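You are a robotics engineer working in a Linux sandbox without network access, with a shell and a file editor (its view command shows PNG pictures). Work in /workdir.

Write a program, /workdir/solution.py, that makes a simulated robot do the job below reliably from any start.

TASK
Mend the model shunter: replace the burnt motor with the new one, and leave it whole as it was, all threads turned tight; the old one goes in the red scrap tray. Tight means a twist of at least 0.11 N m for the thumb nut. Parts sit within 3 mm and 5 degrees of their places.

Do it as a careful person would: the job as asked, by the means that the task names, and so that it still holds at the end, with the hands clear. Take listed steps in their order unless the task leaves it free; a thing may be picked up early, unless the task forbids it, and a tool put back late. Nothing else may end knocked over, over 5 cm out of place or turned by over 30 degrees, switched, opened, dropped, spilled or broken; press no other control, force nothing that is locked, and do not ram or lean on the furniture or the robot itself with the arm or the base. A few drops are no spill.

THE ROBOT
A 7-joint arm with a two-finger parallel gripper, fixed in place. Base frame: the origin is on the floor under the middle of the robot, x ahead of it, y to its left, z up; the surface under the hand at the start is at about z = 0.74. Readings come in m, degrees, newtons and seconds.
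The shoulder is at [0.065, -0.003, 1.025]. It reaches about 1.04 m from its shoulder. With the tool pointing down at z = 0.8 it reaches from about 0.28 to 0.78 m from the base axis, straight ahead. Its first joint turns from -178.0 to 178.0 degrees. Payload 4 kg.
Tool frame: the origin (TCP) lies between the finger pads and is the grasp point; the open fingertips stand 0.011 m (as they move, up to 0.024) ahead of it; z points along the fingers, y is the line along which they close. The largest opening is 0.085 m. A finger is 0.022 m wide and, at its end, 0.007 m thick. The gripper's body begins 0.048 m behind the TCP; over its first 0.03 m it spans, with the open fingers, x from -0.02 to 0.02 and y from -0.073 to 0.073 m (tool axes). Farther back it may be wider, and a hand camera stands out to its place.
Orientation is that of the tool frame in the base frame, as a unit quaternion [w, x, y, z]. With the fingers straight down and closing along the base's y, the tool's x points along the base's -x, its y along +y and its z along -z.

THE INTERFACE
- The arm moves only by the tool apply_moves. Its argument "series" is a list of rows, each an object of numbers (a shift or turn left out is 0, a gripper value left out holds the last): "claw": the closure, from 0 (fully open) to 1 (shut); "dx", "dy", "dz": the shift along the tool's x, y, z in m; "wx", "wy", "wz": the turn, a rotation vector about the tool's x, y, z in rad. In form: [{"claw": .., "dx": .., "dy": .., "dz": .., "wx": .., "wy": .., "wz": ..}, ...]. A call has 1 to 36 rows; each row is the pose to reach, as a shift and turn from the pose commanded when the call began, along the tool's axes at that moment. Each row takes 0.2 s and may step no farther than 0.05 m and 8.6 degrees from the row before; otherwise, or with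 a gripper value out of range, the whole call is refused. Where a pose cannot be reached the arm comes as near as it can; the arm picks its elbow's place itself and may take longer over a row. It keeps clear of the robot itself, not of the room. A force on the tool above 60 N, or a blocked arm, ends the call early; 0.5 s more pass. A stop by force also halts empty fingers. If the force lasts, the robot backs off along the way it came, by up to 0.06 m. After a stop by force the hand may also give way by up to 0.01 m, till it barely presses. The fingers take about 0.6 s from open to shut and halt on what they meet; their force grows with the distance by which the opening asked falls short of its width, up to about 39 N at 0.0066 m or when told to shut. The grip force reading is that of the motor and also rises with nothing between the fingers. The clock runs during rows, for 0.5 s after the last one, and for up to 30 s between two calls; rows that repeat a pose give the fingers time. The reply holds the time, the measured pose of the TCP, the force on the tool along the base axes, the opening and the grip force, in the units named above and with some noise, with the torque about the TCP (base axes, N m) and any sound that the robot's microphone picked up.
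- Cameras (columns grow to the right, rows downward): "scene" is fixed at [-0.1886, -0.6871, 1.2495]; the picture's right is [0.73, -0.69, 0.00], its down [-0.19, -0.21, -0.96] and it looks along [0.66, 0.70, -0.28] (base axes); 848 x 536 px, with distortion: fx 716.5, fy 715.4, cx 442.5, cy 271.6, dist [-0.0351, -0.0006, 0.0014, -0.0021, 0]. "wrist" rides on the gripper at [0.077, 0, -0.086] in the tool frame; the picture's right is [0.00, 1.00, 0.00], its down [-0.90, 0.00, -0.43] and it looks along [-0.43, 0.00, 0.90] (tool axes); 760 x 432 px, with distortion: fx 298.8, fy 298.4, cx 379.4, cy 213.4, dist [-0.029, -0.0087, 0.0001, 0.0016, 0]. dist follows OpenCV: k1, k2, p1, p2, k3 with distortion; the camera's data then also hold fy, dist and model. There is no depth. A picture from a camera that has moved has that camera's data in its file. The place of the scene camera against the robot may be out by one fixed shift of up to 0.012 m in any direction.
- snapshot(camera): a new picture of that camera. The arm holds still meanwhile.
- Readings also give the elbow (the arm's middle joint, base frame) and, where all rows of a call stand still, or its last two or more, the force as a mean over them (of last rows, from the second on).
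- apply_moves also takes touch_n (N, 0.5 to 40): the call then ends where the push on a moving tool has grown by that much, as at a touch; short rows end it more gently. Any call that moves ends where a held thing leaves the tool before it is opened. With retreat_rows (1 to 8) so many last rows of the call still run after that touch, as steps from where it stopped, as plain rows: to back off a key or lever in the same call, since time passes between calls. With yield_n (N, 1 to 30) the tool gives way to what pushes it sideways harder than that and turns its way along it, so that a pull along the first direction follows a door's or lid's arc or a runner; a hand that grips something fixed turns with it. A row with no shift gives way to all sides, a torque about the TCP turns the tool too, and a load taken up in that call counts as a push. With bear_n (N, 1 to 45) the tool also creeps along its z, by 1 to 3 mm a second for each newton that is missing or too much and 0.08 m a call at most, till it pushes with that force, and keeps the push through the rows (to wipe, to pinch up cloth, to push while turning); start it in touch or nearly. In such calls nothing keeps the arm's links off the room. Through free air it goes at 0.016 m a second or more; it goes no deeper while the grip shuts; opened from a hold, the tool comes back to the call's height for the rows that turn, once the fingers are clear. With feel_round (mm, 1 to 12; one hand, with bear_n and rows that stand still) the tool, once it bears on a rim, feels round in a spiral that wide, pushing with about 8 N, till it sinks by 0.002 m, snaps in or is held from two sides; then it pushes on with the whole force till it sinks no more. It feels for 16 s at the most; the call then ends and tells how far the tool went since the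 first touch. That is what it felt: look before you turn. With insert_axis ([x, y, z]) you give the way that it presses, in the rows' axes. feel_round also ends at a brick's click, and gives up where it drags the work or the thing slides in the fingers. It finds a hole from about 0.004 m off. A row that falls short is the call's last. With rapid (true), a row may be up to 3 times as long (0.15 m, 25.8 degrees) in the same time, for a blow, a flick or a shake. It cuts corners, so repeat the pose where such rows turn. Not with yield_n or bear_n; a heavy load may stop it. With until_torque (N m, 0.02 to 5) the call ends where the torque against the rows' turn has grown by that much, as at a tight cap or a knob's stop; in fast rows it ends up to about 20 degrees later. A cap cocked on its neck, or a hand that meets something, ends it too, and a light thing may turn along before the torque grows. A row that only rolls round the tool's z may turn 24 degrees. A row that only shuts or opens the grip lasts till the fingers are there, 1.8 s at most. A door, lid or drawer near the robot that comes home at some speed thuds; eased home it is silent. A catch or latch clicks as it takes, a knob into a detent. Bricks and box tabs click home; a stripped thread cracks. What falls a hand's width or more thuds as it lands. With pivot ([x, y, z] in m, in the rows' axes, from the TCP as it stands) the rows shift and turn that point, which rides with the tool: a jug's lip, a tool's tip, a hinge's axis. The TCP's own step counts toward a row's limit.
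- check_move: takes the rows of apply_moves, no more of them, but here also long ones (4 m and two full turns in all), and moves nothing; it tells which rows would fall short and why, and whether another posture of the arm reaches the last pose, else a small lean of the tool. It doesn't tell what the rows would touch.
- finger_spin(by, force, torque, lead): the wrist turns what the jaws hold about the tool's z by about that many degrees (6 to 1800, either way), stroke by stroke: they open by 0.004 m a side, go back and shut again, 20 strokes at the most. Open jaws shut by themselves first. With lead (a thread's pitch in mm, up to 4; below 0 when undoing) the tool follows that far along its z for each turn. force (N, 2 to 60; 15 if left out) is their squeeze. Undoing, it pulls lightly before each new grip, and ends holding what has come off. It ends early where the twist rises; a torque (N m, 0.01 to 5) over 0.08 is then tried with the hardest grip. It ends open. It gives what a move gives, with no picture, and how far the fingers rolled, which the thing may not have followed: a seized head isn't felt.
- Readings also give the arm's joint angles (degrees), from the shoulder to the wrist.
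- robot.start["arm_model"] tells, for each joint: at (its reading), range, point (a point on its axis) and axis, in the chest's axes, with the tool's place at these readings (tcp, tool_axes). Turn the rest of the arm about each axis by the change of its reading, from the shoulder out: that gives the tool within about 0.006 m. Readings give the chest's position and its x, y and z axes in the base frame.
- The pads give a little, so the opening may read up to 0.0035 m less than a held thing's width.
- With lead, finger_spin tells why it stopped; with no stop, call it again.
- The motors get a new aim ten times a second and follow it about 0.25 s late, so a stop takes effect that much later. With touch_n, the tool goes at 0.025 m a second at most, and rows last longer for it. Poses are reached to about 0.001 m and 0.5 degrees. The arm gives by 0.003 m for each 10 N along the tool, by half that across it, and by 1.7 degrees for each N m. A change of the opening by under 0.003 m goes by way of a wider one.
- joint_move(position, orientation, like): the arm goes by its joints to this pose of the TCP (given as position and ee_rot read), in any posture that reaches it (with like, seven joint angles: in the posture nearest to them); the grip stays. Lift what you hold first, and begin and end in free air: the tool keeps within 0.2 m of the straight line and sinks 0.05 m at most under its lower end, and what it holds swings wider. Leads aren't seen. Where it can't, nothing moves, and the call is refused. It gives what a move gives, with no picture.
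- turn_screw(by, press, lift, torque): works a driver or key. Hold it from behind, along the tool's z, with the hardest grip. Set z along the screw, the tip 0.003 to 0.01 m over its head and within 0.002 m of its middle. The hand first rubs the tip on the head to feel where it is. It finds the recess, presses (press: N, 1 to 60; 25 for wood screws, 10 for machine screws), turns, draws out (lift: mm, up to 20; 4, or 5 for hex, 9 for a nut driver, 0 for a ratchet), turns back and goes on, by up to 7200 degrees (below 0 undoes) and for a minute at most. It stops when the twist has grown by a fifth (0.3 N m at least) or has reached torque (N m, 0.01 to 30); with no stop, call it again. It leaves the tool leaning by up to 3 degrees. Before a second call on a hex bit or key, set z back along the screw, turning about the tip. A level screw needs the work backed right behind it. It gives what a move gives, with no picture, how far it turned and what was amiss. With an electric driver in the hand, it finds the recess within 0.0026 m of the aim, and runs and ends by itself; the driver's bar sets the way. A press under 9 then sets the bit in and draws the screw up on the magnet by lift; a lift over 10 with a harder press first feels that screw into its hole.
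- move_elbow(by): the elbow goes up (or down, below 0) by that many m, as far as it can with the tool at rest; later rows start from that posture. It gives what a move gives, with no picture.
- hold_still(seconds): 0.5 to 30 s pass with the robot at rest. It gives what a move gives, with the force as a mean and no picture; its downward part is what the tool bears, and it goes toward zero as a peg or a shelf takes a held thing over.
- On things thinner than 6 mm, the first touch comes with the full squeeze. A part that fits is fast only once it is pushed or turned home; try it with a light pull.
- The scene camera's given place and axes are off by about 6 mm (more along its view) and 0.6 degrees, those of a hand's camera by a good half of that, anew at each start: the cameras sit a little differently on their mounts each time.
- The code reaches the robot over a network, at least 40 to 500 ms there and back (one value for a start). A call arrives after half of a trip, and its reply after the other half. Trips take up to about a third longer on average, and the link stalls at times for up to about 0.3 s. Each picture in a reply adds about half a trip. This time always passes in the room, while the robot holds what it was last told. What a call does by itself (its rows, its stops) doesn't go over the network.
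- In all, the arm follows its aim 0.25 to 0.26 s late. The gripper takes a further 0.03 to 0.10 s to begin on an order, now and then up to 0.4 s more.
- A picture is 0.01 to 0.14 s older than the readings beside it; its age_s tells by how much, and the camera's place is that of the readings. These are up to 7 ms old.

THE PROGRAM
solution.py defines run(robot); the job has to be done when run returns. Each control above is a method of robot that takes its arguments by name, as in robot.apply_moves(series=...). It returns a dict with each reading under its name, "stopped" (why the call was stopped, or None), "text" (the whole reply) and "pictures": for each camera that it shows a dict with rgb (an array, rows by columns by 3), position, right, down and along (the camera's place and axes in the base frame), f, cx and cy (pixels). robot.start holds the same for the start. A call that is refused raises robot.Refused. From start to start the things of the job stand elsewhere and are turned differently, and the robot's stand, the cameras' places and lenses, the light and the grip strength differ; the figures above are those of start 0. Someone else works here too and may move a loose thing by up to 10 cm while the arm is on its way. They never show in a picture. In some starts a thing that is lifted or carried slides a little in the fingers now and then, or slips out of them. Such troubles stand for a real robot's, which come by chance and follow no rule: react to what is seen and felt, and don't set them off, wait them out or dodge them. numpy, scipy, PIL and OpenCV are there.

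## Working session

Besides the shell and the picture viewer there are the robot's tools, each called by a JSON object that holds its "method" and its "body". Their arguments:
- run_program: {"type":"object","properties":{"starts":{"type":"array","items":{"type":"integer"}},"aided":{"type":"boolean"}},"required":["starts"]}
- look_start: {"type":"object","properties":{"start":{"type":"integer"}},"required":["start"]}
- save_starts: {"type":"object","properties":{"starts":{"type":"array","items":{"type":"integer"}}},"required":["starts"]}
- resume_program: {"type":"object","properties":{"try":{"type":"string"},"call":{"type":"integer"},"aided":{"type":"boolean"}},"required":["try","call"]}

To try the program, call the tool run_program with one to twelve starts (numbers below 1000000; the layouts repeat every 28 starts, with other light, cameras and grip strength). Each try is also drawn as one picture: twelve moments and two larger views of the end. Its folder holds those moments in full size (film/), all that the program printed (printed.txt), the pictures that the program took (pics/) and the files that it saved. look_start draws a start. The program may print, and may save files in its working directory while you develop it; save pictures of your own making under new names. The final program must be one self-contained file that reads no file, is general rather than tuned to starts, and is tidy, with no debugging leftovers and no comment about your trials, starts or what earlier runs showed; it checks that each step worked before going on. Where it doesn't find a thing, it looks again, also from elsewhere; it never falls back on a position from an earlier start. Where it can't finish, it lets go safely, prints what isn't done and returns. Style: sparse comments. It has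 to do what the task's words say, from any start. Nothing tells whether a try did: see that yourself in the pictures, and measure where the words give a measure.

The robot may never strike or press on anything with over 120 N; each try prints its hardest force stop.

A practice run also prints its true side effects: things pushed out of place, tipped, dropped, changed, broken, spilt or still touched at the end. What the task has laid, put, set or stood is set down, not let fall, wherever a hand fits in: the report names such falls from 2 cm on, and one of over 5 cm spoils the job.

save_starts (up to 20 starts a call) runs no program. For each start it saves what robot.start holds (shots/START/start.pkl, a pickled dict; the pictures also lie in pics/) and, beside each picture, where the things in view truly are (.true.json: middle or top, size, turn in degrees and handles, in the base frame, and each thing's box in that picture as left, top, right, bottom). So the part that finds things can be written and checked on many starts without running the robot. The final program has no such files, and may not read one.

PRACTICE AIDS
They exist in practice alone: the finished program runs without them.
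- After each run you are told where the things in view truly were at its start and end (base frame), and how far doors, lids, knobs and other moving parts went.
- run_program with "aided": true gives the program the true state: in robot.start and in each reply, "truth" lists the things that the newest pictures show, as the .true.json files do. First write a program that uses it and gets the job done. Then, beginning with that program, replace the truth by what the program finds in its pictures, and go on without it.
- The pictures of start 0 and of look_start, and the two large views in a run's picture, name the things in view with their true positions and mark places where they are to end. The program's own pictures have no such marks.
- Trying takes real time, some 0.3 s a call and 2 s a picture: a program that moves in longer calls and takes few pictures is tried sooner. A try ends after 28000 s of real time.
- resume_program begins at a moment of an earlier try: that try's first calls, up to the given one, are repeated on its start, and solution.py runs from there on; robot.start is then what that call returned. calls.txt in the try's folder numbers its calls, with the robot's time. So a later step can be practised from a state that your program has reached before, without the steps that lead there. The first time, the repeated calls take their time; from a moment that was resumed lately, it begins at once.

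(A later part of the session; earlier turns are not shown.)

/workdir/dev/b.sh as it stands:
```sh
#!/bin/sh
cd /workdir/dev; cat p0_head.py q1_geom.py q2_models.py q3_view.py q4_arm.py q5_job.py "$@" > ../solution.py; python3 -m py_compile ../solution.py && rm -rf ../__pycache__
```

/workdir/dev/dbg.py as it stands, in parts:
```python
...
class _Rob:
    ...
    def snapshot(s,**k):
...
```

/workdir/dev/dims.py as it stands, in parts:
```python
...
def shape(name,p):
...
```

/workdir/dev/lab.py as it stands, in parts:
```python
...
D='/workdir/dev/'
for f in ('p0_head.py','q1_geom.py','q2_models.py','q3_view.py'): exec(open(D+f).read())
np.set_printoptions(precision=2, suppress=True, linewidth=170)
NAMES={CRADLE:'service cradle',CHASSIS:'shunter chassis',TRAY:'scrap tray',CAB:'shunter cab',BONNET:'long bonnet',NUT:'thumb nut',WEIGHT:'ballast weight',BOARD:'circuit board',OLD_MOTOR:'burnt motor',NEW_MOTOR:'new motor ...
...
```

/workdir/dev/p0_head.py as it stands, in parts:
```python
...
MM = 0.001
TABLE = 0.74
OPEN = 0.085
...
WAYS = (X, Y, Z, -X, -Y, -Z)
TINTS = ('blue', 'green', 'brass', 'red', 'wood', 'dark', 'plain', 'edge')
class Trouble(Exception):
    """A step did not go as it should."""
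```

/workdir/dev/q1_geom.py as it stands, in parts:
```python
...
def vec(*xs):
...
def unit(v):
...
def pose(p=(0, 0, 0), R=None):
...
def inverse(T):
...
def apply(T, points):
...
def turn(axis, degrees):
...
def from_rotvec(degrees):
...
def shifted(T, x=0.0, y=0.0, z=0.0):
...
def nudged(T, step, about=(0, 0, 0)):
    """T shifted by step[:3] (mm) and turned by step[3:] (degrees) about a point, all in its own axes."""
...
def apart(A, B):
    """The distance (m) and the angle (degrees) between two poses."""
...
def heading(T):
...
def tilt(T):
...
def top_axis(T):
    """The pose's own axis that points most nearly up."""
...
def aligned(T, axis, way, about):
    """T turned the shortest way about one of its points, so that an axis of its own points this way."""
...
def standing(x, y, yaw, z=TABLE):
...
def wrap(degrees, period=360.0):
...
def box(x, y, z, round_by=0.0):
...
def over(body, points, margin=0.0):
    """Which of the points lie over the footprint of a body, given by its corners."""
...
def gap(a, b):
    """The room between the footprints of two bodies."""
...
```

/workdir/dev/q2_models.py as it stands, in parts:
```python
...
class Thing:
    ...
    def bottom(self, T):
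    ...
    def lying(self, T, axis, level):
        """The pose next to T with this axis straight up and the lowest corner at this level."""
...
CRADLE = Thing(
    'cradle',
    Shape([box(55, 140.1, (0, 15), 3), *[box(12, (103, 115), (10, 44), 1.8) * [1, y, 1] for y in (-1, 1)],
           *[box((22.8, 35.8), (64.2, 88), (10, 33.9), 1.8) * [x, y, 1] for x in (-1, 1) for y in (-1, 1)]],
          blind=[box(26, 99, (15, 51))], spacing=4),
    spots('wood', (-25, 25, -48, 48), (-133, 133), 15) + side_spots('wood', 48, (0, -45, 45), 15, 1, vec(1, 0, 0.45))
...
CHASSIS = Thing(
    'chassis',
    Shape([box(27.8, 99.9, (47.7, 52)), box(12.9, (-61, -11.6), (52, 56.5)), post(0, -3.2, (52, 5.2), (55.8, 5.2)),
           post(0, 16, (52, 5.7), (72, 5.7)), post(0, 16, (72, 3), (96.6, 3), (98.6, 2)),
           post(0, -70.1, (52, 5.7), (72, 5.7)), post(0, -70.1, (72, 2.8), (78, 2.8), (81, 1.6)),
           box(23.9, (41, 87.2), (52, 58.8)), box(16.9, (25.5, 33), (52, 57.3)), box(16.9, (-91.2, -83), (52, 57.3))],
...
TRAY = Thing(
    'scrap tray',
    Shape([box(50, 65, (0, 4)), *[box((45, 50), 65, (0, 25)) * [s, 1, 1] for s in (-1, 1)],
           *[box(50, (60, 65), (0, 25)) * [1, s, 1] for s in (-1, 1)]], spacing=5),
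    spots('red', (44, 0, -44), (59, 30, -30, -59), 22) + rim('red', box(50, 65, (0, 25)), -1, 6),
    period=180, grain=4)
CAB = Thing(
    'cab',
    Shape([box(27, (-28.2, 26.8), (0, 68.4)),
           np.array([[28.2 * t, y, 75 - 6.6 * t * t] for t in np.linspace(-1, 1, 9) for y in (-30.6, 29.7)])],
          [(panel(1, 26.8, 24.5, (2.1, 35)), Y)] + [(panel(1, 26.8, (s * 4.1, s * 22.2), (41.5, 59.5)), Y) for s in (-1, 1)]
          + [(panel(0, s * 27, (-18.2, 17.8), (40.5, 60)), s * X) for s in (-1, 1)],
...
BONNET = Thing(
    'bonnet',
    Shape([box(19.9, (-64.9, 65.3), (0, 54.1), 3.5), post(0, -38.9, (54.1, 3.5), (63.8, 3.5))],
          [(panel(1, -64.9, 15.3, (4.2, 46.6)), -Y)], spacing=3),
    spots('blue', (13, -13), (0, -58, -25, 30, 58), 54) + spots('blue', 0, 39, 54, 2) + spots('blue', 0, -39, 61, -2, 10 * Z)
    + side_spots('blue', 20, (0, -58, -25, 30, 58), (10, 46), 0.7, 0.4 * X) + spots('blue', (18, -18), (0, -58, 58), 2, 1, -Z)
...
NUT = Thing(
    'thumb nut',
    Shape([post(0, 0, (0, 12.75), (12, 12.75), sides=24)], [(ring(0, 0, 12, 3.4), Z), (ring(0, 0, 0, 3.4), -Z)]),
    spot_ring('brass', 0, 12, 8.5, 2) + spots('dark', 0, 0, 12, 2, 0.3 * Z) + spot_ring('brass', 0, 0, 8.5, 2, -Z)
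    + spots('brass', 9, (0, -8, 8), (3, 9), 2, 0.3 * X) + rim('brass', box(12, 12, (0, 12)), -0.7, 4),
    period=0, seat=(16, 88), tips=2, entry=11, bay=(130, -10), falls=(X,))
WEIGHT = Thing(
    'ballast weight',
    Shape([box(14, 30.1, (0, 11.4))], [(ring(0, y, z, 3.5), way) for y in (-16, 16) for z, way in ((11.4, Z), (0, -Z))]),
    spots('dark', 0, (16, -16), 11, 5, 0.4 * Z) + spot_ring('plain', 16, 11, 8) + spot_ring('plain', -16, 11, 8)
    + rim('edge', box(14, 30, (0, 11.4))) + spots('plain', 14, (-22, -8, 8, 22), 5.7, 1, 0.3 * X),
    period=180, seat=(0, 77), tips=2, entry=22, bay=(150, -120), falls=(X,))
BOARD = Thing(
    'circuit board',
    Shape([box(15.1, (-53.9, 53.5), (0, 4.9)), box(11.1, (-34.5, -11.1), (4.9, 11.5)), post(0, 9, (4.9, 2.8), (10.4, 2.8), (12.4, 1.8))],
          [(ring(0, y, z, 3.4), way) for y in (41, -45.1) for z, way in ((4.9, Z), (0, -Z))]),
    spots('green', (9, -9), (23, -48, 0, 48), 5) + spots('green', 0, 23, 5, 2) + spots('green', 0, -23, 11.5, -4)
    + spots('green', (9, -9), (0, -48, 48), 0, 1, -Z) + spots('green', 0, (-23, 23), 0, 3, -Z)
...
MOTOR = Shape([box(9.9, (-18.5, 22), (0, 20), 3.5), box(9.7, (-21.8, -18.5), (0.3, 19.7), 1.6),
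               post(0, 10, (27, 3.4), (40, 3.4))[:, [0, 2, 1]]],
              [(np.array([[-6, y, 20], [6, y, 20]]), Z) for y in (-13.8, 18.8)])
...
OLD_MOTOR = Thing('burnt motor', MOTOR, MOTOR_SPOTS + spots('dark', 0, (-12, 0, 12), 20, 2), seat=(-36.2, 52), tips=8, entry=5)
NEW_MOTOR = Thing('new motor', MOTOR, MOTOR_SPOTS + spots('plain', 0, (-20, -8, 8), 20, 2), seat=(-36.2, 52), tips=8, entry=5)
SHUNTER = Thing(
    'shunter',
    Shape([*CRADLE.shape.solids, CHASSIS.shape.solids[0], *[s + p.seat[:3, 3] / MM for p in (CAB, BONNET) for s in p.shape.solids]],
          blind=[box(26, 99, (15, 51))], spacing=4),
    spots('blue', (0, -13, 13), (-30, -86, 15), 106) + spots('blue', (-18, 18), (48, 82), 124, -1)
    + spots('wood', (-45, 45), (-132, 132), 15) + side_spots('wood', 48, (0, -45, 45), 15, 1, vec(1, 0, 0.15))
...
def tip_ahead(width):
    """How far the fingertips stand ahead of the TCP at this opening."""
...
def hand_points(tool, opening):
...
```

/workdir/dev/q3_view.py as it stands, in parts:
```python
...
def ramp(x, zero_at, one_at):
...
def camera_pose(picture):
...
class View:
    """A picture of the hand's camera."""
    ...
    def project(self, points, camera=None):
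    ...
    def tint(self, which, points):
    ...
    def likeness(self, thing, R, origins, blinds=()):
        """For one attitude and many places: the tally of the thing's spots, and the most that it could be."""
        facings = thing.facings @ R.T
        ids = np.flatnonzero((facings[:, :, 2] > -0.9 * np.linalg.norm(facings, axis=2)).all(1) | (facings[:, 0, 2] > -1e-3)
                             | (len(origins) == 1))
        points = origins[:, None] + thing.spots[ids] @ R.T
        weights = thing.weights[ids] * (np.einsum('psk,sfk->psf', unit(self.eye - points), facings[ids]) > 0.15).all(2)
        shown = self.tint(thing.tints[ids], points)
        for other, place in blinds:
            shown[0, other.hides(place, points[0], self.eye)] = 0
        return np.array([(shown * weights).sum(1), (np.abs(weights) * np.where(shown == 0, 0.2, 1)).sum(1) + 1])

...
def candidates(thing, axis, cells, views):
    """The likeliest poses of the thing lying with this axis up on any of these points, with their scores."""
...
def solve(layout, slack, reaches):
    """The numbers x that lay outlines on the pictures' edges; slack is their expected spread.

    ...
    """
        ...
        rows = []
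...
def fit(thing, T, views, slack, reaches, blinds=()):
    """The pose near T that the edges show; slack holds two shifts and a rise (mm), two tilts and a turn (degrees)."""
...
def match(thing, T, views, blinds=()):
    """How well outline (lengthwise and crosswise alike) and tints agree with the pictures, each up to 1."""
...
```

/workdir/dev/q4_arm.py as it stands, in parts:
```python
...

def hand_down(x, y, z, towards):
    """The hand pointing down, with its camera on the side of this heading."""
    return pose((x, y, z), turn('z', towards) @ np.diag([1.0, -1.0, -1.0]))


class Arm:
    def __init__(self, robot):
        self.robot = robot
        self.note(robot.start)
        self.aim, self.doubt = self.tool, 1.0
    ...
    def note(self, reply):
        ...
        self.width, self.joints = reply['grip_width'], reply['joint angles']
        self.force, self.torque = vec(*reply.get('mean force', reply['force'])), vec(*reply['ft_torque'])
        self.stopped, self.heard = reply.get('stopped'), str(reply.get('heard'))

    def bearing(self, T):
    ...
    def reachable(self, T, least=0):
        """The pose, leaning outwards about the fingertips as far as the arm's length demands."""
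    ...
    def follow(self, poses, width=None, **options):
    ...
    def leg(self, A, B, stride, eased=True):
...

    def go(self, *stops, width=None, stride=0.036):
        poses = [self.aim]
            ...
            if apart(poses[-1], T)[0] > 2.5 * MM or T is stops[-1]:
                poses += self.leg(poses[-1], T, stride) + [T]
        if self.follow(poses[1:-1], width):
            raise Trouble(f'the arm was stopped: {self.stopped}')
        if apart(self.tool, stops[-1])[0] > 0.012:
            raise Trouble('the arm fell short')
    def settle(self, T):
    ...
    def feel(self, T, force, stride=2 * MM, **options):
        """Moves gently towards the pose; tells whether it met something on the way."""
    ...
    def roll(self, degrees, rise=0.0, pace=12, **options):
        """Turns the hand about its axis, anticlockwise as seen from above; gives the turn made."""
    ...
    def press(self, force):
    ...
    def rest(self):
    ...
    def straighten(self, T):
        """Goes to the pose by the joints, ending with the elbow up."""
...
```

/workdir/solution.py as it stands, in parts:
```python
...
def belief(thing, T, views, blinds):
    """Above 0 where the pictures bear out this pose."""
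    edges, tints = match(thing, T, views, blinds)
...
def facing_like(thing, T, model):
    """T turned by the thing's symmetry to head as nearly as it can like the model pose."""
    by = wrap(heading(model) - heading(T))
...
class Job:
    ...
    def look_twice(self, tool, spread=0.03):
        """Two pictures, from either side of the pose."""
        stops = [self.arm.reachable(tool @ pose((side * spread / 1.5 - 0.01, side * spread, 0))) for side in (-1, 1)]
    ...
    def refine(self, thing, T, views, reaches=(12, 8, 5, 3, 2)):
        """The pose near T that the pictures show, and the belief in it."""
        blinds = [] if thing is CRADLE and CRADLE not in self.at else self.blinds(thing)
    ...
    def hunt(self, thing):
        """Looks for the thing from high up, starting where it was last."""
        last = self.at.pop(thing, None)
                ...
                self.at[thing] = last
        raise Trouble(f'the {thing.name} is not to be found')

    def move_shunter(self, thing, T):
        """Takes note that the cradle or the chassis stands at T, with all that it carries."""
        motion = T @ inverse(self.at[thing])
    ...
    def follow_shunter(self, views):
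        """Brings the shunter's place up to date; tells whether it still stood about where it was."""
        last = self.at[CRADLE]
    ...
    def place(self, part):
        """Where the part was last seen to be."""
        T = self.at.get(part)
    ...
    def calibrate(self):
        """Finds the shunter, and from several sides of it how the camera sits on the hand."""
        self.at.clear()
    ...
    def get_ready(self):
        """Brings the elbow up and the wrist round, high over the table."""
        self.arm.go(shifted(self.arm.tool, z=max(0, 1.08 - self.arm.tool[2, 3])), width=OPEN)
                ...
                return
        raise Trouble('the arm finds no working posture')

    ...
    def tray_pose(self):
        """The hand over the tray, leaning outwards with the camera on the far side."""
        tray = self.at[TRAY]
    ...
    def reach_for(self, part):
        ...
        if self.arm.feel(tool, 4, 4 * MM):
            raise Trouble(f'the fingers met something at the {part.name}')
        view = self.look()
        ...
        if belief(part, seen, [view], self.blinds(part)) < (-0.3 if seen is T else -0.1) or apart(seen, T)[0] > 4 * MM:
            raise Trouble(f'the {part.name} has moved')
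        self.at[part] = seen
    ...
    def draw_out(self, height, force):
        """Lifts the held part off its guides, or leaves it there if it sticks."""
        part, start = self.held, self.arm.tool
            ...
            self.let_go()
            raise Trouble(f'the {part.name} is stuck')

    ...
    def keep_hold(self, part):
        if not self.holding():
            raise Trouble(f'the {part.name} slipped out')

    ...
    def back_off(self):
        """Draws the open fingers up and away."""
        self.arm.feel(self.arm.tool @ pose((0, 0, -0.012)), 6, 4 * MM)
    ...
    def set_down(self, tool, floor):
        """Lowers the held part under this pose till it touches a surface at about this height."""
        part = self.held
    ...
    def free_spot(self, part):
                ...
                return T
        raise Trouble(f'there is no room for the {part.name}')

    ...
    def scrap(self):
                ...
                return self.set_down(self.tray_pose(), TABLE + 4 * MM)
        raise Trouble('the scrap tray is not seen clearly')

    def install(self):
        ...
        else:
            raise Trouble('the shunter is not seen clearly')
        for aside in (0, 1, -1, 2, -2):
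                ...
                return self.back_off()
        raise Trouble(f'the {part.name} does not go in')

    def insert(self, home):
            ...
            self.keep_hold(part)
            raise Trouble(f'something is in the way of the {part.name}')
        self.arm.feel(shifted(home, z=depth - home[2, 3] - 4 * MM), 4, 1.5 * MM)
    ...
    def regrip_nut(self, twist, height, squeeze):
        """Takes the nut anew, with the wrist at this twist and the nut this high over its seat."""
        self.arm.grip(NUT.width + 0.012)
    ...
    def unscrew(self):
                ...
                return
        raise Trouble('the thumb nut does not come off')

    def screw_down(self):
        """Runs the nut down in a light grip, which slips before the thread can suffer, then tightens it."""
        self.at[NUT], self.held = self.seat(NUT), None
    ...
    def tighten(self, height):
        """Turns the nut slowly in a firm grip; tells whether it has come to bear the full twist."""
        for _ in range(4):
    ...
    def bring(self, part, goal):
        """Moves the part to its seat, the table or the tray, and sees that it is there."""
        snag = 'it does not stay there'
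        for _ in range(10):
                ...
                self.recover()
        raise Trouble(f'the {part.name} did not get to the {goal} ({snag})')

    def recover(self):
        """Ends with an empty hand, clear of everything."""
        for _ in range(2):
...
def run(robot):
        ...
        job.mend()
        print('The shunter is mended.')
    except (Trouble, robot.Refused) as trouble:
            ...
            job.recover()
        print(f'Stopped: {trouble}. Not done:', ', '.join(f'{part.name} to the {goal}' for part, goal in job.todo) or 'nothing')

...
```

```bash
cd /workdir/dev; python3 - <<'E'
s=open('q3_view.py').read()
s=s.replace('''        ids = np.flatnonzero((facings[:, :, 2] > -0.9 * np.linalg.norm(facings, axis=2)).all(1) | (facings[:, 0, 2] > -1e-3)
                             | (len(origins) == 1))
''','''        ids = np.flatnonzero((unit(facings)[..., 2] > -0.9).all(1))
''')
open('q3_view.py','w').write(s)
s=open('q4_arm.py').read()
s=s.replace('''        self.robot = robot
        self.note(robot.start)''','''        self.robot, self.clicked = robot, False
        self.note(robot.start)''')
s=s.replace('''        self.force, self.torque = vec(*reply.get('mean force', reply['force'])), vec(*reply['ft_torque'])
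        self.stopped, self.heard = reply.get('stopped'), str(reply.get('heard'))
''','''        self.force, self.stopped = vec(*reply.get('mean force', reply['force'])), reply.get('stopped')
        self.clicked |= any(sound in str(reply.get('heard')) for sound in ('snap', 'click'))
''')
s=s.replace('''                poses += self.leg(poses[-1], T, stride) + [T]
        if self.follow(poses[1:-1], width):
            raise Trouble(f'the arm was stopped: {self.stopped}')
        if apart(self.tool, stops[-1])[0] > 0.012:''','''                poses += self.leg(poses[-1], T, 0.036) + [T]
        self.glide(poses[1:-1], width)

    def glide(self, poses, width=None):
        if self.follow(poses, width):
            raise Trouble(f'the arm was stopped: {self.stopped}')
        if apart(self.tool, poses[-1])[0] > 0.012:''')
s=s.replace("def go(self, *stops, width=None, stride=0.036):","def go(self, *stops, width=None):")
s=s.replace('''def hand_down(x, y, z, towards):
    """The hand pointing down, with its camera on the side of this heading."""
    return pose((x, y, z), turn('z', towards) @ np.diag([1.0, -1.0, -1.0]))
''','''def hand_down(x, y, z, towards, lean=0):
    """The hand pointing down with its camera on the side of this heading; a lean above 0 raises the camera."""
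    return pose((x, y, z), turn('z', towards) @ np.diag([1.0, -1.0, -1.0]) @ turn('y', lean))


def slant(tool):
    return 180 - tilt(tool)
''')
open('q4_arm.py','w').write(s)
E
cat > q5_job.py <<'E'


# ---------------------------------------------------------------- the job

FLAT = (4, 4, 0, 0, 0, 5)
FREE = (4, 4, 5, 6, 2, 8)
ASKEW = (5, 5, 6, 12, 12, 10)
SNUG = (1, 1, 0, 0, 0, 0.5)
HELD = (1, 1, 3, 3, 0, 1)
SURVEY = [(0.55, y, 1.02, 90) for y in (0.0, 0.22, -0.22, 0.44, -0.44)] + [(0.45, y, 1.08, 100 * y) for y in (0.0, 0.3, -0.3)]
THREAD = 6 * MM
PITCH = 1 * MM
TIGHT = 0.18
TURNING_LEAN = -28
STEPS = ([(part, 'table') for part in (CAB, BONNET, NUT, WEIGHT, BOARD)] + [(OLD_MOTOR, 'tray')]
         + [(part, 'seat') for part in (NEW_MOTOR, BOARD, WEIGHT, NUT, BONNET, CAB)])

# In the part's own axes: the hand's pose, the way that is to point up when it is put aside, and a cost.
Grasp = collections.namedtuple('Grasp', 'tool width up cost')


def belief(thing, T, views, blinds):
    """Above 0 where the pictures bear out this pose."""
    edges, tints = match(thing, T, views, blinds)
    return edges + tints / 2 - 0.75 + 3 * min(0, edges - 0.3) + 3 * min(0, tints - 0.35)


def facing_like(thing, T, model):
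    """T turned by the thing's symmetry to head as nearly as it can like the model pose."""
    by = wrap(heading(model) - heading(T)) if tilt(T) < 45 else 0
    return T @ pose(R=turn('z', thing.period * round(by / thing.period) if thing.period else by))


def grasp_at(part, up, ahead, lean=0, along=0.0, turning=False):
    """A grasp from the side that is up, with the camera ahead; a turning one holds the end that is to come up."""
    axes = pose(R=np.column_stack([ahead, np.cross(up, ahead), up]))
    corners = apply(inverse(axes), part.shape.corners)
    low, high = corners.min(0), corners.max(0)
    width = high[1] - low[1]
    tips = vec(along if up[2] else along + (low + high)[0] / 2, (low + high)[1] / 2,
               part.tips if up[2] > 0 else max(low[2] + MM, high[2] - 0.03))
    tips[2] += 0.011 * abs(math.sin(math.radians(lean)))
    cost = 0.6 * (ahead[1] == 0) + 0.1 * (ahead[1] < 0) + abs(lean) / 50 + 0.4 * (along != 0)
    if turning:
        tips[0] = max(low[0] + 0.011, high[0] - 0.014)
        cost = -2.5 if ahead[2] > 0 else -2
        up = unit(ahead - 0.36 * up) if part is BOARD else ahead
    return Grasp(axes @ hand_down(*tips, 0, lean) @ pose((0, 0, -tip_ahead(width))), width, up, cost)


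def grasps(part, up, may_turn):
    """All ways to take a part that lies with this axis up."""
    for ahead in WAYS:
        across = np.abs(np.cross(up, ahead))
        if not across.any() or part.size @ across > (0.05 if part.shape is MOTOR else 0.07):
            continue
        for lean, along in itertools.product((0, 22, -22), (0, 0.3, -0.3) if part.size @ np.abs(ahead) > 0.05 else (0,)):
            yield grasp_at(part, up, ahead, lean, along * part.size @ np.abs(ahead))
        if may_turn and up[2] < 1 and (ahead[2] > 0 or ahead[1]):
            yield grasp_at(part, up, ahead, TURNING_LEAN, turning=True)


def squared(grasp, tool, T):
    """The pose in the hand of a part that lay at T, once the pads have centred and squared it."""
    point = apply(grasp.tool, (0, 0, tip_ahead(grasp.width)))
    grip = aligned(inverse(tool) @ T, grasp.tool[:3, 1], Y, point)
    return shifted(grip, y=-apply(grip, point)[1])


class Job:
    def __init__(self, robot):
        self.robot, self.arm = robot, Arm(robot)
        self.mount = inverse(self.arm.tool) @ camera_pose(robot.start['pictures']['wrist'])
        self.at = {}
        self.held = self.grasp = self.grip = self.span = None
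        self.surveys, self.fallen = [], set()
        self.misses, self.nut_tight = 0, True
        self.todo = list(STEPS)

    # ------------------------------------------------------------ looking

    def look(self):
        self.arm.rest()
        picture = self.robot.snapshot(camera='wrist')['pictures']['wrist']
        if self.holding():
            self.at[self.held] = self.arm.tool @ self.grip
        return View(picture, self.arm.tool, self.mount, self.arm.width)

    def look_twice(self, tool, spread=0.03):
        """Two pictures, from either side of the pose."""
        stops = [self.arm.reachable(tool @ pose((side * spread / 1.5 - 0.01, side * spread, 0))) for side in (-1, 1)]
        views = []
        for stop in sorted(stops, key=lambda T: apart(T, self.arm.tool)[0]):
            self.travel(stop)
            views.append(self.look())
        return views

    def others(self, thing):
        return [(other, T) for other, T in self.at.items() if other is not thing]

    def blinds(self, thing):
        return [(other.shape, T) for other, T in self.others(thing)]

    def aboard(self, thing, T):
        middle = apply(T, thing.shape.middle)
        return thing.is_part and thing.bottom(T) > TABLE + 0.03 and over(CHASSIS.corners(self.at[CHASSIS]), middle, 0.01)

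    def seat(self, part):
        return self.at[CHASSIS] @ part.seat

    def refine(self, thing, T, views, blinds, reaches=(12, 8, 5, 3, 2)):
        """The pose near T that the pictures show, and the belief in it."""
        if thing.is_part:
            T = fit(thing, T, views, ASKEW if thing in self.fallen else FREE, reaches, blinds)
            level = thing.bottom(aligned(T, top_axis(T), Z, thing.shape.middle))
            down = abs(level - TABLE) < 2.5 * MM
            flat = thing.lying(T, top_axis(T), TABLE if down else level)
            if apart(T, flat)[1] < (8 if down else 4):
                T = fit(thing, flat, views, FLAT, (3, 2), blinds)
        else:
            T = fit(thing, T, views, FLAT, reaches, blinds)
        return T, belief(thing, T, views, blinds)

    def search(self, thing, views, around, radius):
        """The thing's pose near this point, or None; a part may lie on other things, and any way up after a fall."""
        steps = np.arange(-radius, radius, thing.grain)
        cells = np.stack(np.meshgrid(steps, steps, [0]), axis=-1).reshape(-1, 3)
        cells = cells[np.linalg.norm(cells, axis=1) < radius] + [*around[:2], TABLE]
        if thing.is_part:
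            high = cells[over(CRADLE.corners(self.at[CRADLE]), cells)]
            cells = np.vstack([cells, cells + 0.013 * Z, *[high + 0.013 * level * Z for level in range(2, 8)]])
        axes = [Z, *thing.falls] if thing in self.fallen else [Z]
        guesses = sorted((guess for axis in axes for guess in candidates(thing, axis, cells, views)), key=lambda guess: -guess[0])
        blinds = [] if thing is CRADLE else self.blinds(thing)
        found = [self.refine(thing, T, views, blinds) for _, T in guesses[:14]]
        found = [(T, trust) for T, trust in found if trust > 0 and self.possible(thing, T, views)]
        return max(found, key=lambda pair: pair[1])[0] if found else None

    def possible(self, thing, T, views):
        twin = {OLD_MOTOR: NEW_MOTOR, NEW_MOTOR: OLD_MOTOR}.get(thing)
        if twin in self.at and apart(T, self.at[twin])[0] < 0.015:
            return False
        middle = apply(T, [thing.shape.middle])
        in_sight = any((np.abs(view.project(middle) / view.size - 0.5) < 0.47).all() for view in views)
        on_cradle = CRADLE in self.at and over(CRADLE.corners(self.at[CRADLE]), middle[0])
        return in_sight and -4 * MM < thing.bottom(T) - TABLE < (0.11 if on_cradle else 0.02)

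    def hunt(self, thing):
        """Looks for the thing from high up, starting where it was last."""
        last = self.at.get(thing, pose())
        for x, y, z, towards in sorted(SURVEY, key=lambda s: (s[3] != 90, abs(s[1] - last[1, 3]))):
            views = self.look_twice(hand_down(x, y, z, towards), 0.04)
            self.surveys.append(views)
            T = self.search(thing, views, (x, y), 0.42)
            if T is not None:
                return facing_like(thing, T, last)
        raise Trouble(f'the {thing.name} is not to be found')

    def find(self, thing, views):
        """Looks for the thing about its last place in these pictures, then everywhere."""
        last = self.at[thing]
        T = self.search(thing, views, apply(last, thing.shape.middle), 0.14)
        return self.hunt(thing) if T is None else facing_like(thing, T, last)

    def move_shunter(self, thing, T):
        """Takes note that the cradle or the chassis stands at T, with all that it carries."""
        motion = T @ inverse(self.at[thing])
        for other in [o for o, P in self.others(self.held) if o in (thing, CHASSIS) or self.aboard(o, P)]:
            self.at[other] = motion @ self.at[other]

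    def follow_shunter(self, views):
        """Brings the shunter's place up to date; tells whether it still stood about where it was."""
        last = self.at[CRADLE]
        T, trust = self.refine(CRADLE, last, views, self.blinds(CRADLE), (8, 5, 3, 2))
        self.move_shunter(CRADLE, T if trust > -0.05 else self.hunt(CRADLE))
        if trust > -0.05:
            self.move_shunter(CHASSIS, fit(CHASSIS, self.at[CHASSIS], views, SNUG, (4, 3, 2), self.blinds(CHASSIS)))
        return trust > -0.05 and apart(T, last)[0] < 4 * MM

    def inspect(self, part):
        """Looks at the part from close by, and for it elsewhere if it has gone."""
        for _ in range(6):
            views = self.look_twice(self.viewpoint(part))
            if self.aboard(part, self.at[part]) and not self.follow_shunter(views):
                continue
            if self.place(part) == 'tray':
                self.at[TRAY] = self.find(TRAY, views)
            last, blinds = self.at[part], self.blinds(part)
            T, trust = max((self.refine(part, nudged(last, (0, along, 0, 0, 0, 0)), views, blinds) for along in (0, -3, 3)),
                           key=lambda pair: pair[1])
            if self.place(part) == 'seat':
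                home = fit(part, self.seat(part), views, SNUG, (3, 2), blinds)
                if belief(part, home, views, blinds) > max(0, trust - 0.08):
                    T = home
            self.at[part] = facing_like(part, T, last) if trust > 0 and part not in self.fallen else self.find(part, views)
            distance, angle = apart(self.at[part], last)
            if distance < 5 * MM and angle < 20:
                return
        raise Trouble(f'the {part.name} is not seen clearly')

    def place(self, part):
        """Where the part was last seen to be."""
        T = self.at[part]
        distance, angle = apart(facing_like(part, T, self.seat(part)), self.seat(part))
        if distance < 2.2 * MM and angle < 3:
            return 'seat'
        if over(TRAY.corners(self.at[TRAY]), part.corners(T), -4 * MM).all():
            return 'tray'
        clear = gap(part.corners(T), CRADLE.corners(self.at[CRADLE])) > 0.01
        return 'table' if clear and tilt(T) < 1 else 'astray'

    def calibrate(self):
        """Finds the shunter, and from several sides of it how the camera sits on the hand."""
        self.at.clear()
        shunter = self.at[SHUNTER] = self.hunt(SHUNTER)
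        views, middle = [], apply(shunter, (0, 0, 0.06))
        for twist, lean in ((90, 0), (90, -20), (145, -20), (0, 0), (-90, -20), (-90, 0)):
            self.travel(self.arm.reachable(hand_down(*middle, self.arm.bearing(shunter) + twist, lean) @ pose((-0.02, 0, -0.145))))
            views.append(self.look())

        def arrange(x):
            chassis = nudged(shunter, x[6:12])
            return nudged(self.mount, x[:6]), {CRADLE: nudged(chassis, x[12:]), CHASSIS: chassis,
                                               CAB: chassis @ CAB.seat, BONNET: chassis @ BONNET.seat}

        def layout(x):
            mount, at = arrange(x)
            return [(view, view.tool @ mount, thing.shape, T, [(o.shape, P) for o, P in at.items() if o is not thing])
                    for view in views for thing, T in at.items()]

        slack = [4, 4, 4, 0.5, 0.5, 0.5, *FLAT, 0.5, 0.5, 0, 0, 0, 0.3]
        mount, self.at = arrange(solve(layout, slack, (16, 12, 8, 6, 4, 3, 2, 2)))
        for view in views:
            view.camera = view.tool @ mount
        if min(match(thing, self.at[thing], [view], self.blinds(thing))[0] for view in views for thing in (CRADLE, BONNET)) < 0.3:
            return False
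        self.mount = mount
        for view in itertools.chain(*self.surveys):
            view.camera = view.tool @ mount
        self.at.update({part: self.seat(part) for part in (NUT, WEIGHT, BOARD, OLD_MOTOR)})
        return True

    # ------------------------------------------------------------ moving about

    def headroom(self, tool):
        """How far the pose lies over the lowest safe one: over all things if the hand is empty, else over those near."""
        if not self.held:
            tops = [thing.corners(T)[:, 2].max() for thing, T in self.at.items()]
            return hand_points(tool, 0.02)[:, 2].min() - max(tops, default=TABLE + 0.14) - 0.012
        part = self.held
        load = apply(tool @ self.grip, part.shape.points)
        points = np.vstack([load, hand_points(tool, self.grasp.width)])
        room = load[:, 2].min() - TABLE - max(0.025, 0.8 * part.size[2])
        for thing, T in self.others(part):
            near = over(thing.corners(T), points, 0.02)
            room = min(room, points[near, 2].min(initial=np.inf) - thing.corners(T)[:, 2].max() - 0.012)
        return room

    def raised(self, tool):
        return self.arm.reachable(shifted(tool, z=max(0, -self.headroom(tool))))

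    def travel(self, tool):
        """Goes to a pose in free air: up, across and down, but with a part no higher than need be."""
        arm = self.arm
        if self.held:
            level = min(arm.aim[2, 3], tool[2, 3])
            track = [shifted(T, z=level - T[2, 3]) for T in (arm.aim, tool)]
            track = [track[0], *arm.leg(*track, 0.02)]
            lifts = np.array([arm.aim[2, 3] - level, *[-self.headroom(T) for T in track], tool[2, 3] - level]).clip(0)
            index = np.arange(len(lifts))
            lifts = (lifts - 0.025 * np.abs(index - index[:, None])).max(1)[1:-1]
            track = [arm.reachable(shifted(T, z=lift)) for T, lift in zip(track, lifts)]
            arm.glide(arm.leg(arm.aim, track[0], 0.03) + track + arm.leg(track[-1], tool, 0.03))
            return
        if arm.width < OPEN - 0.003 or not arm.upright:
            arm.go(self.raised(arm.tool))
        if not arm.upright:
            arm.go(arm.reachable(hand_down(*arm.tool[:2, 3], max(0.96, arm.tool[2, 3]), heading(arm.tool))))
            arm.straighten(arm.tool)
        arm.go(self.raised(arm.tool), self.raised(tool), tool, width=OPEN)

    def get_ready(self):
        """Brings the elbow up and the wrist round, high over the table."""
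        self.arm.go(shifted(self.arm.tool, z=max(0, 1.08 - self.arm.tool[2, 3])), width=OPEN)
        for x, z in ((0.48, 1.08), (0.38, 1.13), (0.48, 1.08), (0.32, 1.2), (0.48, 1.08)):
            self.arm.straighten(hand_down(x, 0, z, 90))
            if self.arm.upright and abs(self.arm.twist(self.arm.tool) - 90) < 10:
                return
        raise Trouble('the arm finds no working posture')

    def clearance(self, part, tool, width):
        """The room between the hand, opened round this width, and the other things."""
        points = hand_points(tool, min(OPEN, width + 0.018))
        return min(thing.shape.distance(T, points) for thing, T in self.others(part))

    def hand_at(self, grasp, T):
        """The hand's pose for this grasp of a part at T, kept off the table."""
        tool = self.arm.reachable(T @ grasp.tool)
        tips = apply(tool, box(0.011, grasp.width / 2 + 0.016, (0, tip_ahead(grasp.width))))
        return shifted(tool, z=max(0, TABLE + 0.7 * MM - tips[:, 2].min()))

    def choose_grasp(self, part, may_turn=False):
        """The best grasp of the part as it lies, or after misses one of the next best."""
        def cost(grasp):
            tool = self.hand_at(grasp, T)
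            camera = apply(tool, (0.1, 0, -0.07))
            behind = (camera - self.at[CRADLE][:3, 3]) @ turn('z', 90 * round(self.arm.bearing(self.at[CRADLE]) / 90))[:, 0]
            return (grasp.cost + 5 * (abs(self.arm.twist(tool)) > 150 or camera[2] < TABLE + 0.025) + 3 * (behind > 0.14)
                    + 4 * (grasp.cost < 0 and apart(tool, T @ grasp.tool)[1] > 5) + 5 * ramp(self.clearance(part, tool, grasp.width), 0, -0.01))
        T = self.at[part]
        if self.place(part) == 'seat':
            return grasp_at(part, Z, Y)
        return sorted(grasps(part, top_axis(T), may_turn), key=cost)[self.misses % 4]

    def tray_pose(self):
        """The hand over the tray, leaning outwards with the camera on the far side."""
        tray = self.at[TRAY]
        return self.arm.reachable(hand_down(*tray[:2, 3], TABLE + 0.036, self.arm.bearing(tray)) @ pose((-0.014, 0, 0)), 15)

    def viewpoint(self, thing):
        if thing is TRAY or self.place(thing) == 'tray':
            return self.raised(shifted(self.tray_pose() @ pose((-0.06, 0, 0)), z=0.13))
        x, y, z = apply(self.at[thing], thing.shape.middle)
        towards = heading(self.at[thing] @ self.choose_grasp(thing).tool)
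        return self.raised(hand_down(x, y, z + 0.08, towards) @ pose((thing.size[2] / 2, 0, 0)))

    # ------------------------------------------------------------ taking

    def reach_for(self, part, grasp):
        """Lowers the open fingers round the part, and sees that it is still there."""
        T = self.at[part]
        tool = self.hand_at(grasp, T)
        depth = tip_ahead(grasp.width) - apply(inverse(tool), part.corners(T))[:, 2].min()
        above = self.arm.reachable(shifted(tool, z=depth + 0.006))
        self.travel(self.raised(above))
        self.arm.go(above, width=min(OPEN, grasp.width + 0.018))
        short = 0
        if self.arm.feel(tool, 4, 4 * MM):
            short = self.arm.tool[2, 3] - tool[2, 3] + 2.5 * MM
            self.arm.go(shifted(self.arm.tool, z=2.5 * MM))
        views, blinds = [self.look()], self.blinds(part)
        seen = T if part is OLD_MOTOR and self.place(part) == 'seat' else fit(part, T, views, FLAT, (8, 5, 3, 2), blinds)
        if belief(part, seen, views, blinds) < -0.1 or apart(seen, T)[0] > 4 * MM:
            raise Trouble(f'the {part.name} has moved')
        self.misses += 1
        if short > min(depth - 2 * MM, 0.014):
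            raise Trouble(f'the fingers met something at the {part.name}')
        self.at[part] = seen
        self.arm.settle(shifted(self.hand_at(grasp, seen), z=short))

    def close_on(self, width, squeeze=OPEN):
        self.arm.grip(max(0.0, width - squeeze))
        if not max(width - 0.012, 3 * MM) < self.arm.width < width + 4 * MM:
            raise Trouble('the fingers do not hold the part')

    def take(self, part, grasp):
        self.reach_for(part, grasp)
        aboard = self.aboard(part, self.at[part])
        if part is NUT and apart(self.at[NUT], self.seat(NUT))[0] < THREAD + 2 * MM:
            grasp = grasp_at(NUT, Z, Y)
            tool = self.unscrew()
        else:
            self.close_on(grasp.width)
            tool = self.arm.tool
        self.held, self.grasp, self.grip, self.span = part, grasp, squared(grasp, tool, self.at[part]), self.arm.width
        self.fallen.discard(part)
        self.draw_out(part.entry + 0.006 if aboard else 0.012, 14 if part is CAB else 6)
        self.misses = 0
        self.arm.go(self.raised(self.arm.tool))
        self.check_hold()

    def draw_out(self, height, force):
        """Lifts the held part off its guides, or leaves it there if it sticks."""
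        part, start = self.held, self.arm.tool
        stuck = self.arm.feel(shifted(start, z=height), force)
        if stuck and self.holding():
            stuck = self.arm.feel(shifted(self.arm.tool, z=height), force, yield_n=2)
        self.arm.rest()
        self.keep_hold(part)
        if stuck or self.arm.force[2] < -3.5:
            self.arm.feel(start, force + 4)
            self.let_go()
            raise Trouble(f'the {part.name} is stuck')

    def holding(self):
        """Whether the hand still has its part; if not, the part is taken to have fallen straight down."""
        if self.held and self.arm.width < 0.6 * self.span:
            part, self.held = self.held, None
            T = self.arm.tool @ self.grip
            self.at[part] = part.lying(T, top_axis(T), TABLE + (part.seat[2, 3] if self.aboard(part, T) else 0))
            self.fallen.add(part)
        return self.held is not None

    def keep_hold(self, part):
        if not self.holding():
            raise Trouble(f'the {part.name} slipped out')

    def check_hold(self):
        """Measures how the part sits in the hand, where it may have slid down."""
        part, view = self.held, self.look()
        self.keep_hold(part)
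        best, trust = None, -np.inf
        for slide in np.arange(0, part.size.max() / 3, 4 * MM):
            T = fit(part, shifted(self.at[part], z=-slide), [view], HELD, (8, 5, 3, 2))
            score = belief(part, T, [view], []) - 0.08 * (slide > 0)
            if score > trust:
                best, trust = T, score
        if trust < -0.25:
            raise Trouble(f'the {part.name} has shifted in the fingers')
        kept = best if apart(best, self.at[part])[1] > 4 else shifted(self.at[part], *(best - self.at[part])[:3] @ [*part.shape.middle, 1])
        self.grip = inverse(view.tool) @ kept
        return view

    # ------------------------------------------------------------ putting

    def let_go(self):
        part, self.held = self.held, None
        self.at[part] = self.arm.tool @ self.grip
        self.arm.grip(min(OPEN, self.grasp.width + 0.018))

    def back_off(self):
        """Draws the open fingers up and away."""
        self.arm.feel(shifted(self.arm.tool, z=0.012), 6, 4 * MM)
        self.arm.go(self.raised(self.arm.tool))

    def lowered(self, tool, floor):
        """The pose at the height where the held part meets this floor, or the fingers the table."""
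        rooms = self.held.bottom(tool @ self.grip) - floor, hand_points(tool, self.grasp.width)[:, 2].min() + 2 * MM - TABLE
        return shifted(tool, z=-min(rooms))

    def set_down(self, tool, floor):
        """Lowers the held part under this pose till it touches a surface at about this height."""
        part, tool = self.held, self.lowered(tool, floor)
        self.arm.go(shifted(tool, z=0.022))
        if not self.arm.feel(shifted(tool, z=5 * MM), 2.5, 5 * MM):
            self.arm.feel(shifted(tool, z=-0.015), 2.5, 1.5 * MM)
        self.keep_hold(part)
        T = self.arm.tool @ self.grip
        T = self.lay_flat(T) if part is BOARD and tilt(T) > 45 and self.grasp.up[1] else T
        self.let_go()
        self.at[part] = part.lying(T, top_axis(T), floor)
        if self.grasp.up[2] < 1:
            self.fallen.add(part)
        self.back_off()

    def lay_flat(self, T):
        """With the held board standing on its far end, brings the near end down; it swivels between the pads."""
        start, corners = self.arm.tool, self.held.corners(T)
        foot, pad = corners[corners[:, 2].argmin()], vec(0, 0, tip_ahead(self.span) - 5 * MM)
        arc = []
        for share in np.linspace(0, 1, 21)[1:]:
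            swing = pose(foot, from_rotvec(start[:3, 1] * share * (tilt(T) - 8))) @ pose(-foot)
            arc.append(nudged(swing @ start, (0, 0, 0, 0, -share * (tilt(T) + 45), 0), pad))
        self.arm.grip(self.span - MM)
        self.arm.follow(arc, touch_n=8)
        return swing @ T

    def free_spot(self, tool):
        """The hand's pose, turned like this one, over a bare place on the table near the held part's seat."""
        def free(T):
            corners = part.corners(T @ self.grip)
            margins = [(thing.corners(P), 0.08 if leaning else 0.06 if max(part.size[2], thing.size[2]) > 0.05 else 0.045)
                       for thing, P in self.others(part) if not self.aboard(thing, P)]
            if any(gap(corners, body) < margin for body, margin in margins) or self.clearance(part, T, self.grasp.width) < 0.01:
                return False
            low, high = corners.min(0) - 0.025, corners.max(0) + 0.025
            points = np.mgrid[low[0]:high[0]:8j, low[1]:high[1]:10j, TABLE:TABLE:1j].reshape(3, -1).T
            shown = [np.minimum(view.tint(TINTS.index('plain'), points), -view.tint(TINTS.index('edge'), points))
                     for view in itertools.chain(*self.surveys)]
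            return (np.max(shown, axis=0) > 0).all()

        part, leaning = self.held, slant(tool) > 40
        seat = self.seat(part)
        wish = apply(seat, (0, part.bay[1], 0))[:2] - part.bay[0] * unit(seat[:2, 3])
        places = [vec(x, y) for x in np.arange(0.34, 0.64, 0.01) for y in np.arange(-0.46, 0.48, 0.01)
                  if (0.6 if leaning else 0.36) < math.hypot(x, y) < 0.68]
        for x, y in sorted(places, key=lambda place: np.linalg.norm(place - wish)):
            bearing = self.arm.bearing(standing(x, y, 0))
            towards = bearing if leaning else bearing + 45 if self.grasp.up[2] < 1 else heading(seat) + 90
            T = self.lowered(pose((x, y, 1), turn('z', towards - heading(tool)) @ tool[:3, :3]), TABLE)
            if free(T):
                return T
        raise Trouble(f'there is no room for the {part.name}')

    def park(self):
        """Puts the held part aside; the thin board goes on the weight, where the fingers can get well round it."""
        part = self.held
        if part is BOARD and self.grasp.up[2] == 1 and self.place(WEIGHT) == 'table':
            tool, floor = self.at[WEIGHT] @ inverse(self.grip), self.at[WEIGHT][2, 3] + WEIGHT.size[2]
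        if not (part is BOARD and self.grasp.up[2] == 1 and self.place(WEIGHT) == 'table') or abs(self.arm.twist(tool)) > 150:
            tool, floor = self.free_spot(aligned(self.arm.tool, self.grip[:3, :3] @ self.grasp.up, Z, np.zeros(3))), TABLE
        self.travel(self.raised(self.lowered(tool, floor)))
        self.keep_hold(part)
        self.set_down(tool, floor)

    def scrap(self):
        part = self.held
        for _ in range(4):
            self.travel(self.viewpoint(TRAY))
            last, self.at[TRAY] = self.at[TRAY], self.find(TRAY, [self.look()])
            self.keep_hold(part)
            if apart(last, self.at[TRAY])[0] < 0.02:
                self.travel(self.raised(self.tray_pose()))
                if match(TRAY, self.at[TRAY], [self.look()], self.blinds(TRAY))[1] > 0.4:
                    self.keep_hold(part)
                    return self.set_down(self.tray_pose(), TABLE + 4 * MM)
        raise Trouble('the scrap tray is not seen clearly')

    def install(self):
        part = self.held
        for _ in range(4):
            self.travel(self.raised(self.seat(part) @ inverse(self.grip)))
            if self.follow_shunter([self.check_hold()]):
                break
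        else:
            raise Trouble('the shunter is not seen clearly')
        if tilt(self.at[part]) > 4:
            raise Trouble(f'the {part.name} has shifted in the fingers')
        for aside in (0, 1, -1, 2, -2):
            if self.insert(self.seat(part) @ pose((0, aside * MM, 0)) @ inverse(self.grip)):
                if part is NUT:
                    self.screw_down()
                else:
                    self.let_go()
                self.at[part] = self.seat(part)
                return self.back_off()
        raise Trouble(f'the {part.name} does not go in')

    def insert(self, home):
        """Lowers the held part on to its guides; draws it out again unless it gets home."""
        part, above = self.held, shifted(home, z=self.held.entry + 4 * MM)
        depth = home[2, 3] + (THREAD if part is NUT else 0)
        self.arm.clicked = False
        if self.arm.feel(above, 4, 4 * MM):
            self.keep_hold(part)
            raise Trouble(f'something is in the way of the {part.name}')
        self.arm.feel(shifted(home, z=depth - home[2, 3] - 4 * MM), 4, 1.5 * MM)
        self.keep_hold(part)
        if self.arm.tool[2, 3] > depth + MM or part is CAB:
            self.arm.press(14 if part is CAB else 5)
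            self.keep_hold(part)
        if self.arm.clicked if part is CAB else self.arm.tool[2, 3] < depth + 3.2 * MM:
            return True
        self.arm.feel(shifted(self.arm.tool, z=above[2, 3] - self.arm.tool[2, 3]), 14 if part is CAB else 6)
        self.keep_hold(part)
        return False

    # ------------------------------------------------------------ the thumb nut

    def regrip_nut(self, twist, height, squeeze):
        """Takes the nut anew, with the wrist at this twist and the nut this high over its seat."""
        grasp = grasp_at(NUT, Z, Y)
        self.arm.grip(grasp.width + 0.012)
        back = 30 * round((twist - self.arm.twist(self.arm.tool)) / 30)
        if back:
            self.arm.roll(back, pace=20)
        self.at[NUT] = standing(*self.at[NUT][:2, 3], heading(self.arm.aim) - 90, self.seat(NUT)[2, 3] + np.clip(height, 0, THREAD))
        self.arm.settle(self.at[NUT] @ grasp.tool)
        self.close_on(grasp.width, squeeze)

    def unscrew(self):
        """Undoes the nut till it lifts off; gives the hand's pose at the last grip."""
        self.nut_tight = False
        height = max(0.0, self.at[NUT][2, 3] - self.seat(NUT)[2, 3])
        for stroke in range(22):
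            self.regrip_nut(-90, height, OPEN)
            start, late = self.arm.tool, height > THREAD - 0.8 * PITCH
            height += PITCH / 360 * self.arm.roll(180, PITCH / 2 + 2 * MM * late, until_torque=0.15 if late and stroke else 0.4)
            if late and not self.arm.feel(shifted(self.arm.tool, z=8 * MM), 3) and self.arm.tool[2, 3] > start[2, 3] + 6 * MM:
                return start
        raise Trouble('the thumb nut does not come off')

    def screw_down(self):
        """Runs the nut down in a light grip, which slips before the thread can suffer, then tightens it."""
        self.at[NUT], self.held = self.seat(NUT), None
        self.close_on(NUT.size[0], 2.5 * MM)
        height = THREAD
        for stroke in range(18):
            height += PITCH / 360 * self.arm.roll(-180, -PITCH / 2 - MM * (stroke < 2), until_torque=0.08)
            if (self.arm.stopped or height < -0.4 * PITCH) and self.tighten(height):
                self.nut_tight = height < 1.5 * PITCH
                break
            self.regrip_nut(90, height, 2.5 * MM)
        self.arm.grip(NUT.size[0] + 0.012)

    def tighten(self, height):
        """Turns the nut slowly in a firm grip; tells whether it has come to bear the full twist."""
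        for _ in range(4):
            self.regrip_nut(90, height, OPEN)
            turned = self.arm.roll(-60, pace=1.7, until_torque=TIGHT)
            if not self.arm.stopped or turned > -8:
                break
        return bool(self.arm.stopped)

    # ------------------------------------------------------------ the whole

    def bring(self, part, goal):
        """Moves the part to its seat, the table or the tray, and sees that it is there."""
        snag = 'it does not stay there'
        for _ in range(14):
            try:
                self.inspect(part)
                place = self.place(part)
                if place == goal and (self.nut_tight or (part, goal) != (NUT, 'seat')):
                    return
                grasp = self.choose_grasp(part, may_turn=goal != 'tray')
                square = place == 'table' and grasp.cost == 0 and slant(self.hand_at(grasp, self.at[part])) < 2
                self.take(part, grasp)
                if goal == 'tray':
                    self.scrap()
                elif goal == 'seat' and square:
                    self.install()
                else:
                    self.park()
            except Trouble as trouble:
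                snag = trouble
                self.recover()
        raise Trouble(f'the {part.name} did not get to the {goal} ({snag})')

    def recover(self):
        """Ends with an empty hand, clear of everything."""
        for _ in range(2):
            with contextlib.suppress(Trouble):
                if self.holding():
                    self.fallen.add(self.held)
                    return self.park()
        if self.holding():
            self.arm.feel(shifted(self.arm.tool, z=TABLE - self.arm.tool[2, 3]), 2.5, 4 * MM)
            self.let_go()
        self.arm.grip(min(OPEN, max(self.arm.width + 0.008, 0.03)) if self.arm.width > 2 * MM else 0)
        self.back_off()

    def mend(self):
        self.get_ready()
        if not any(self.calibrate() for _ in range(3)):
            raise Trouble('the shunter is not seen clearly')
        for thing in (TRAY, NEW_MOTOR):
            self.at[thing] = self.hunt(thing)
        while self.todo:
            self.bring(*self.todo[0])
            del self.todo[0]
        self.travel(hand_down(0.5, 0, 1.02, 90))


def run(robot):
    job = Job(robot)
    try:
        job.mend()
        print('The shunter is mended.')
    except (Trouble, robot.Refused) as trouble:
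        with contextlib.suppress(Trouble, robot.Refused):
            job.recover()
        print(f'Stopped: {trouble}. Not done:', ', '.join(f'{part.name} to the {goal}' for part, goal in job.todo) or 'nothing')
E
cat >> lab.py <<'E'
for f in ('q4_arm.py','q5_job.py'): exec(open(D+f).read())
_st=pickle.load(open(sorted(glob.glob('/workdir/shots/*/start.pkl'))[0],'rb'))
class _R: start=_st
def job_of(v):
    j=Job(_R); j.at=dict(v.at); j.mount=inverse(v.tool)@v.camera; j.arm.tool=j.arm.aim=v.tool; return j
def err(v,th,T):
    t=v.truth.get(NAMES.get(th,'shunter chassis'))
    if T is None: return 'NONE'
    s=f'up {top_axis(T).astype(int).tolist()} tilt {tilt(T):.0f} h {heading(T):.0f}'
    if t: s+=f" err {np.round((apply(T,th.shape.middle)-t.get('centre',t.get('top')))/MM,1).tolist()} truetilt {t.get('tilt')} trueyaw {t['yaw']+90}"
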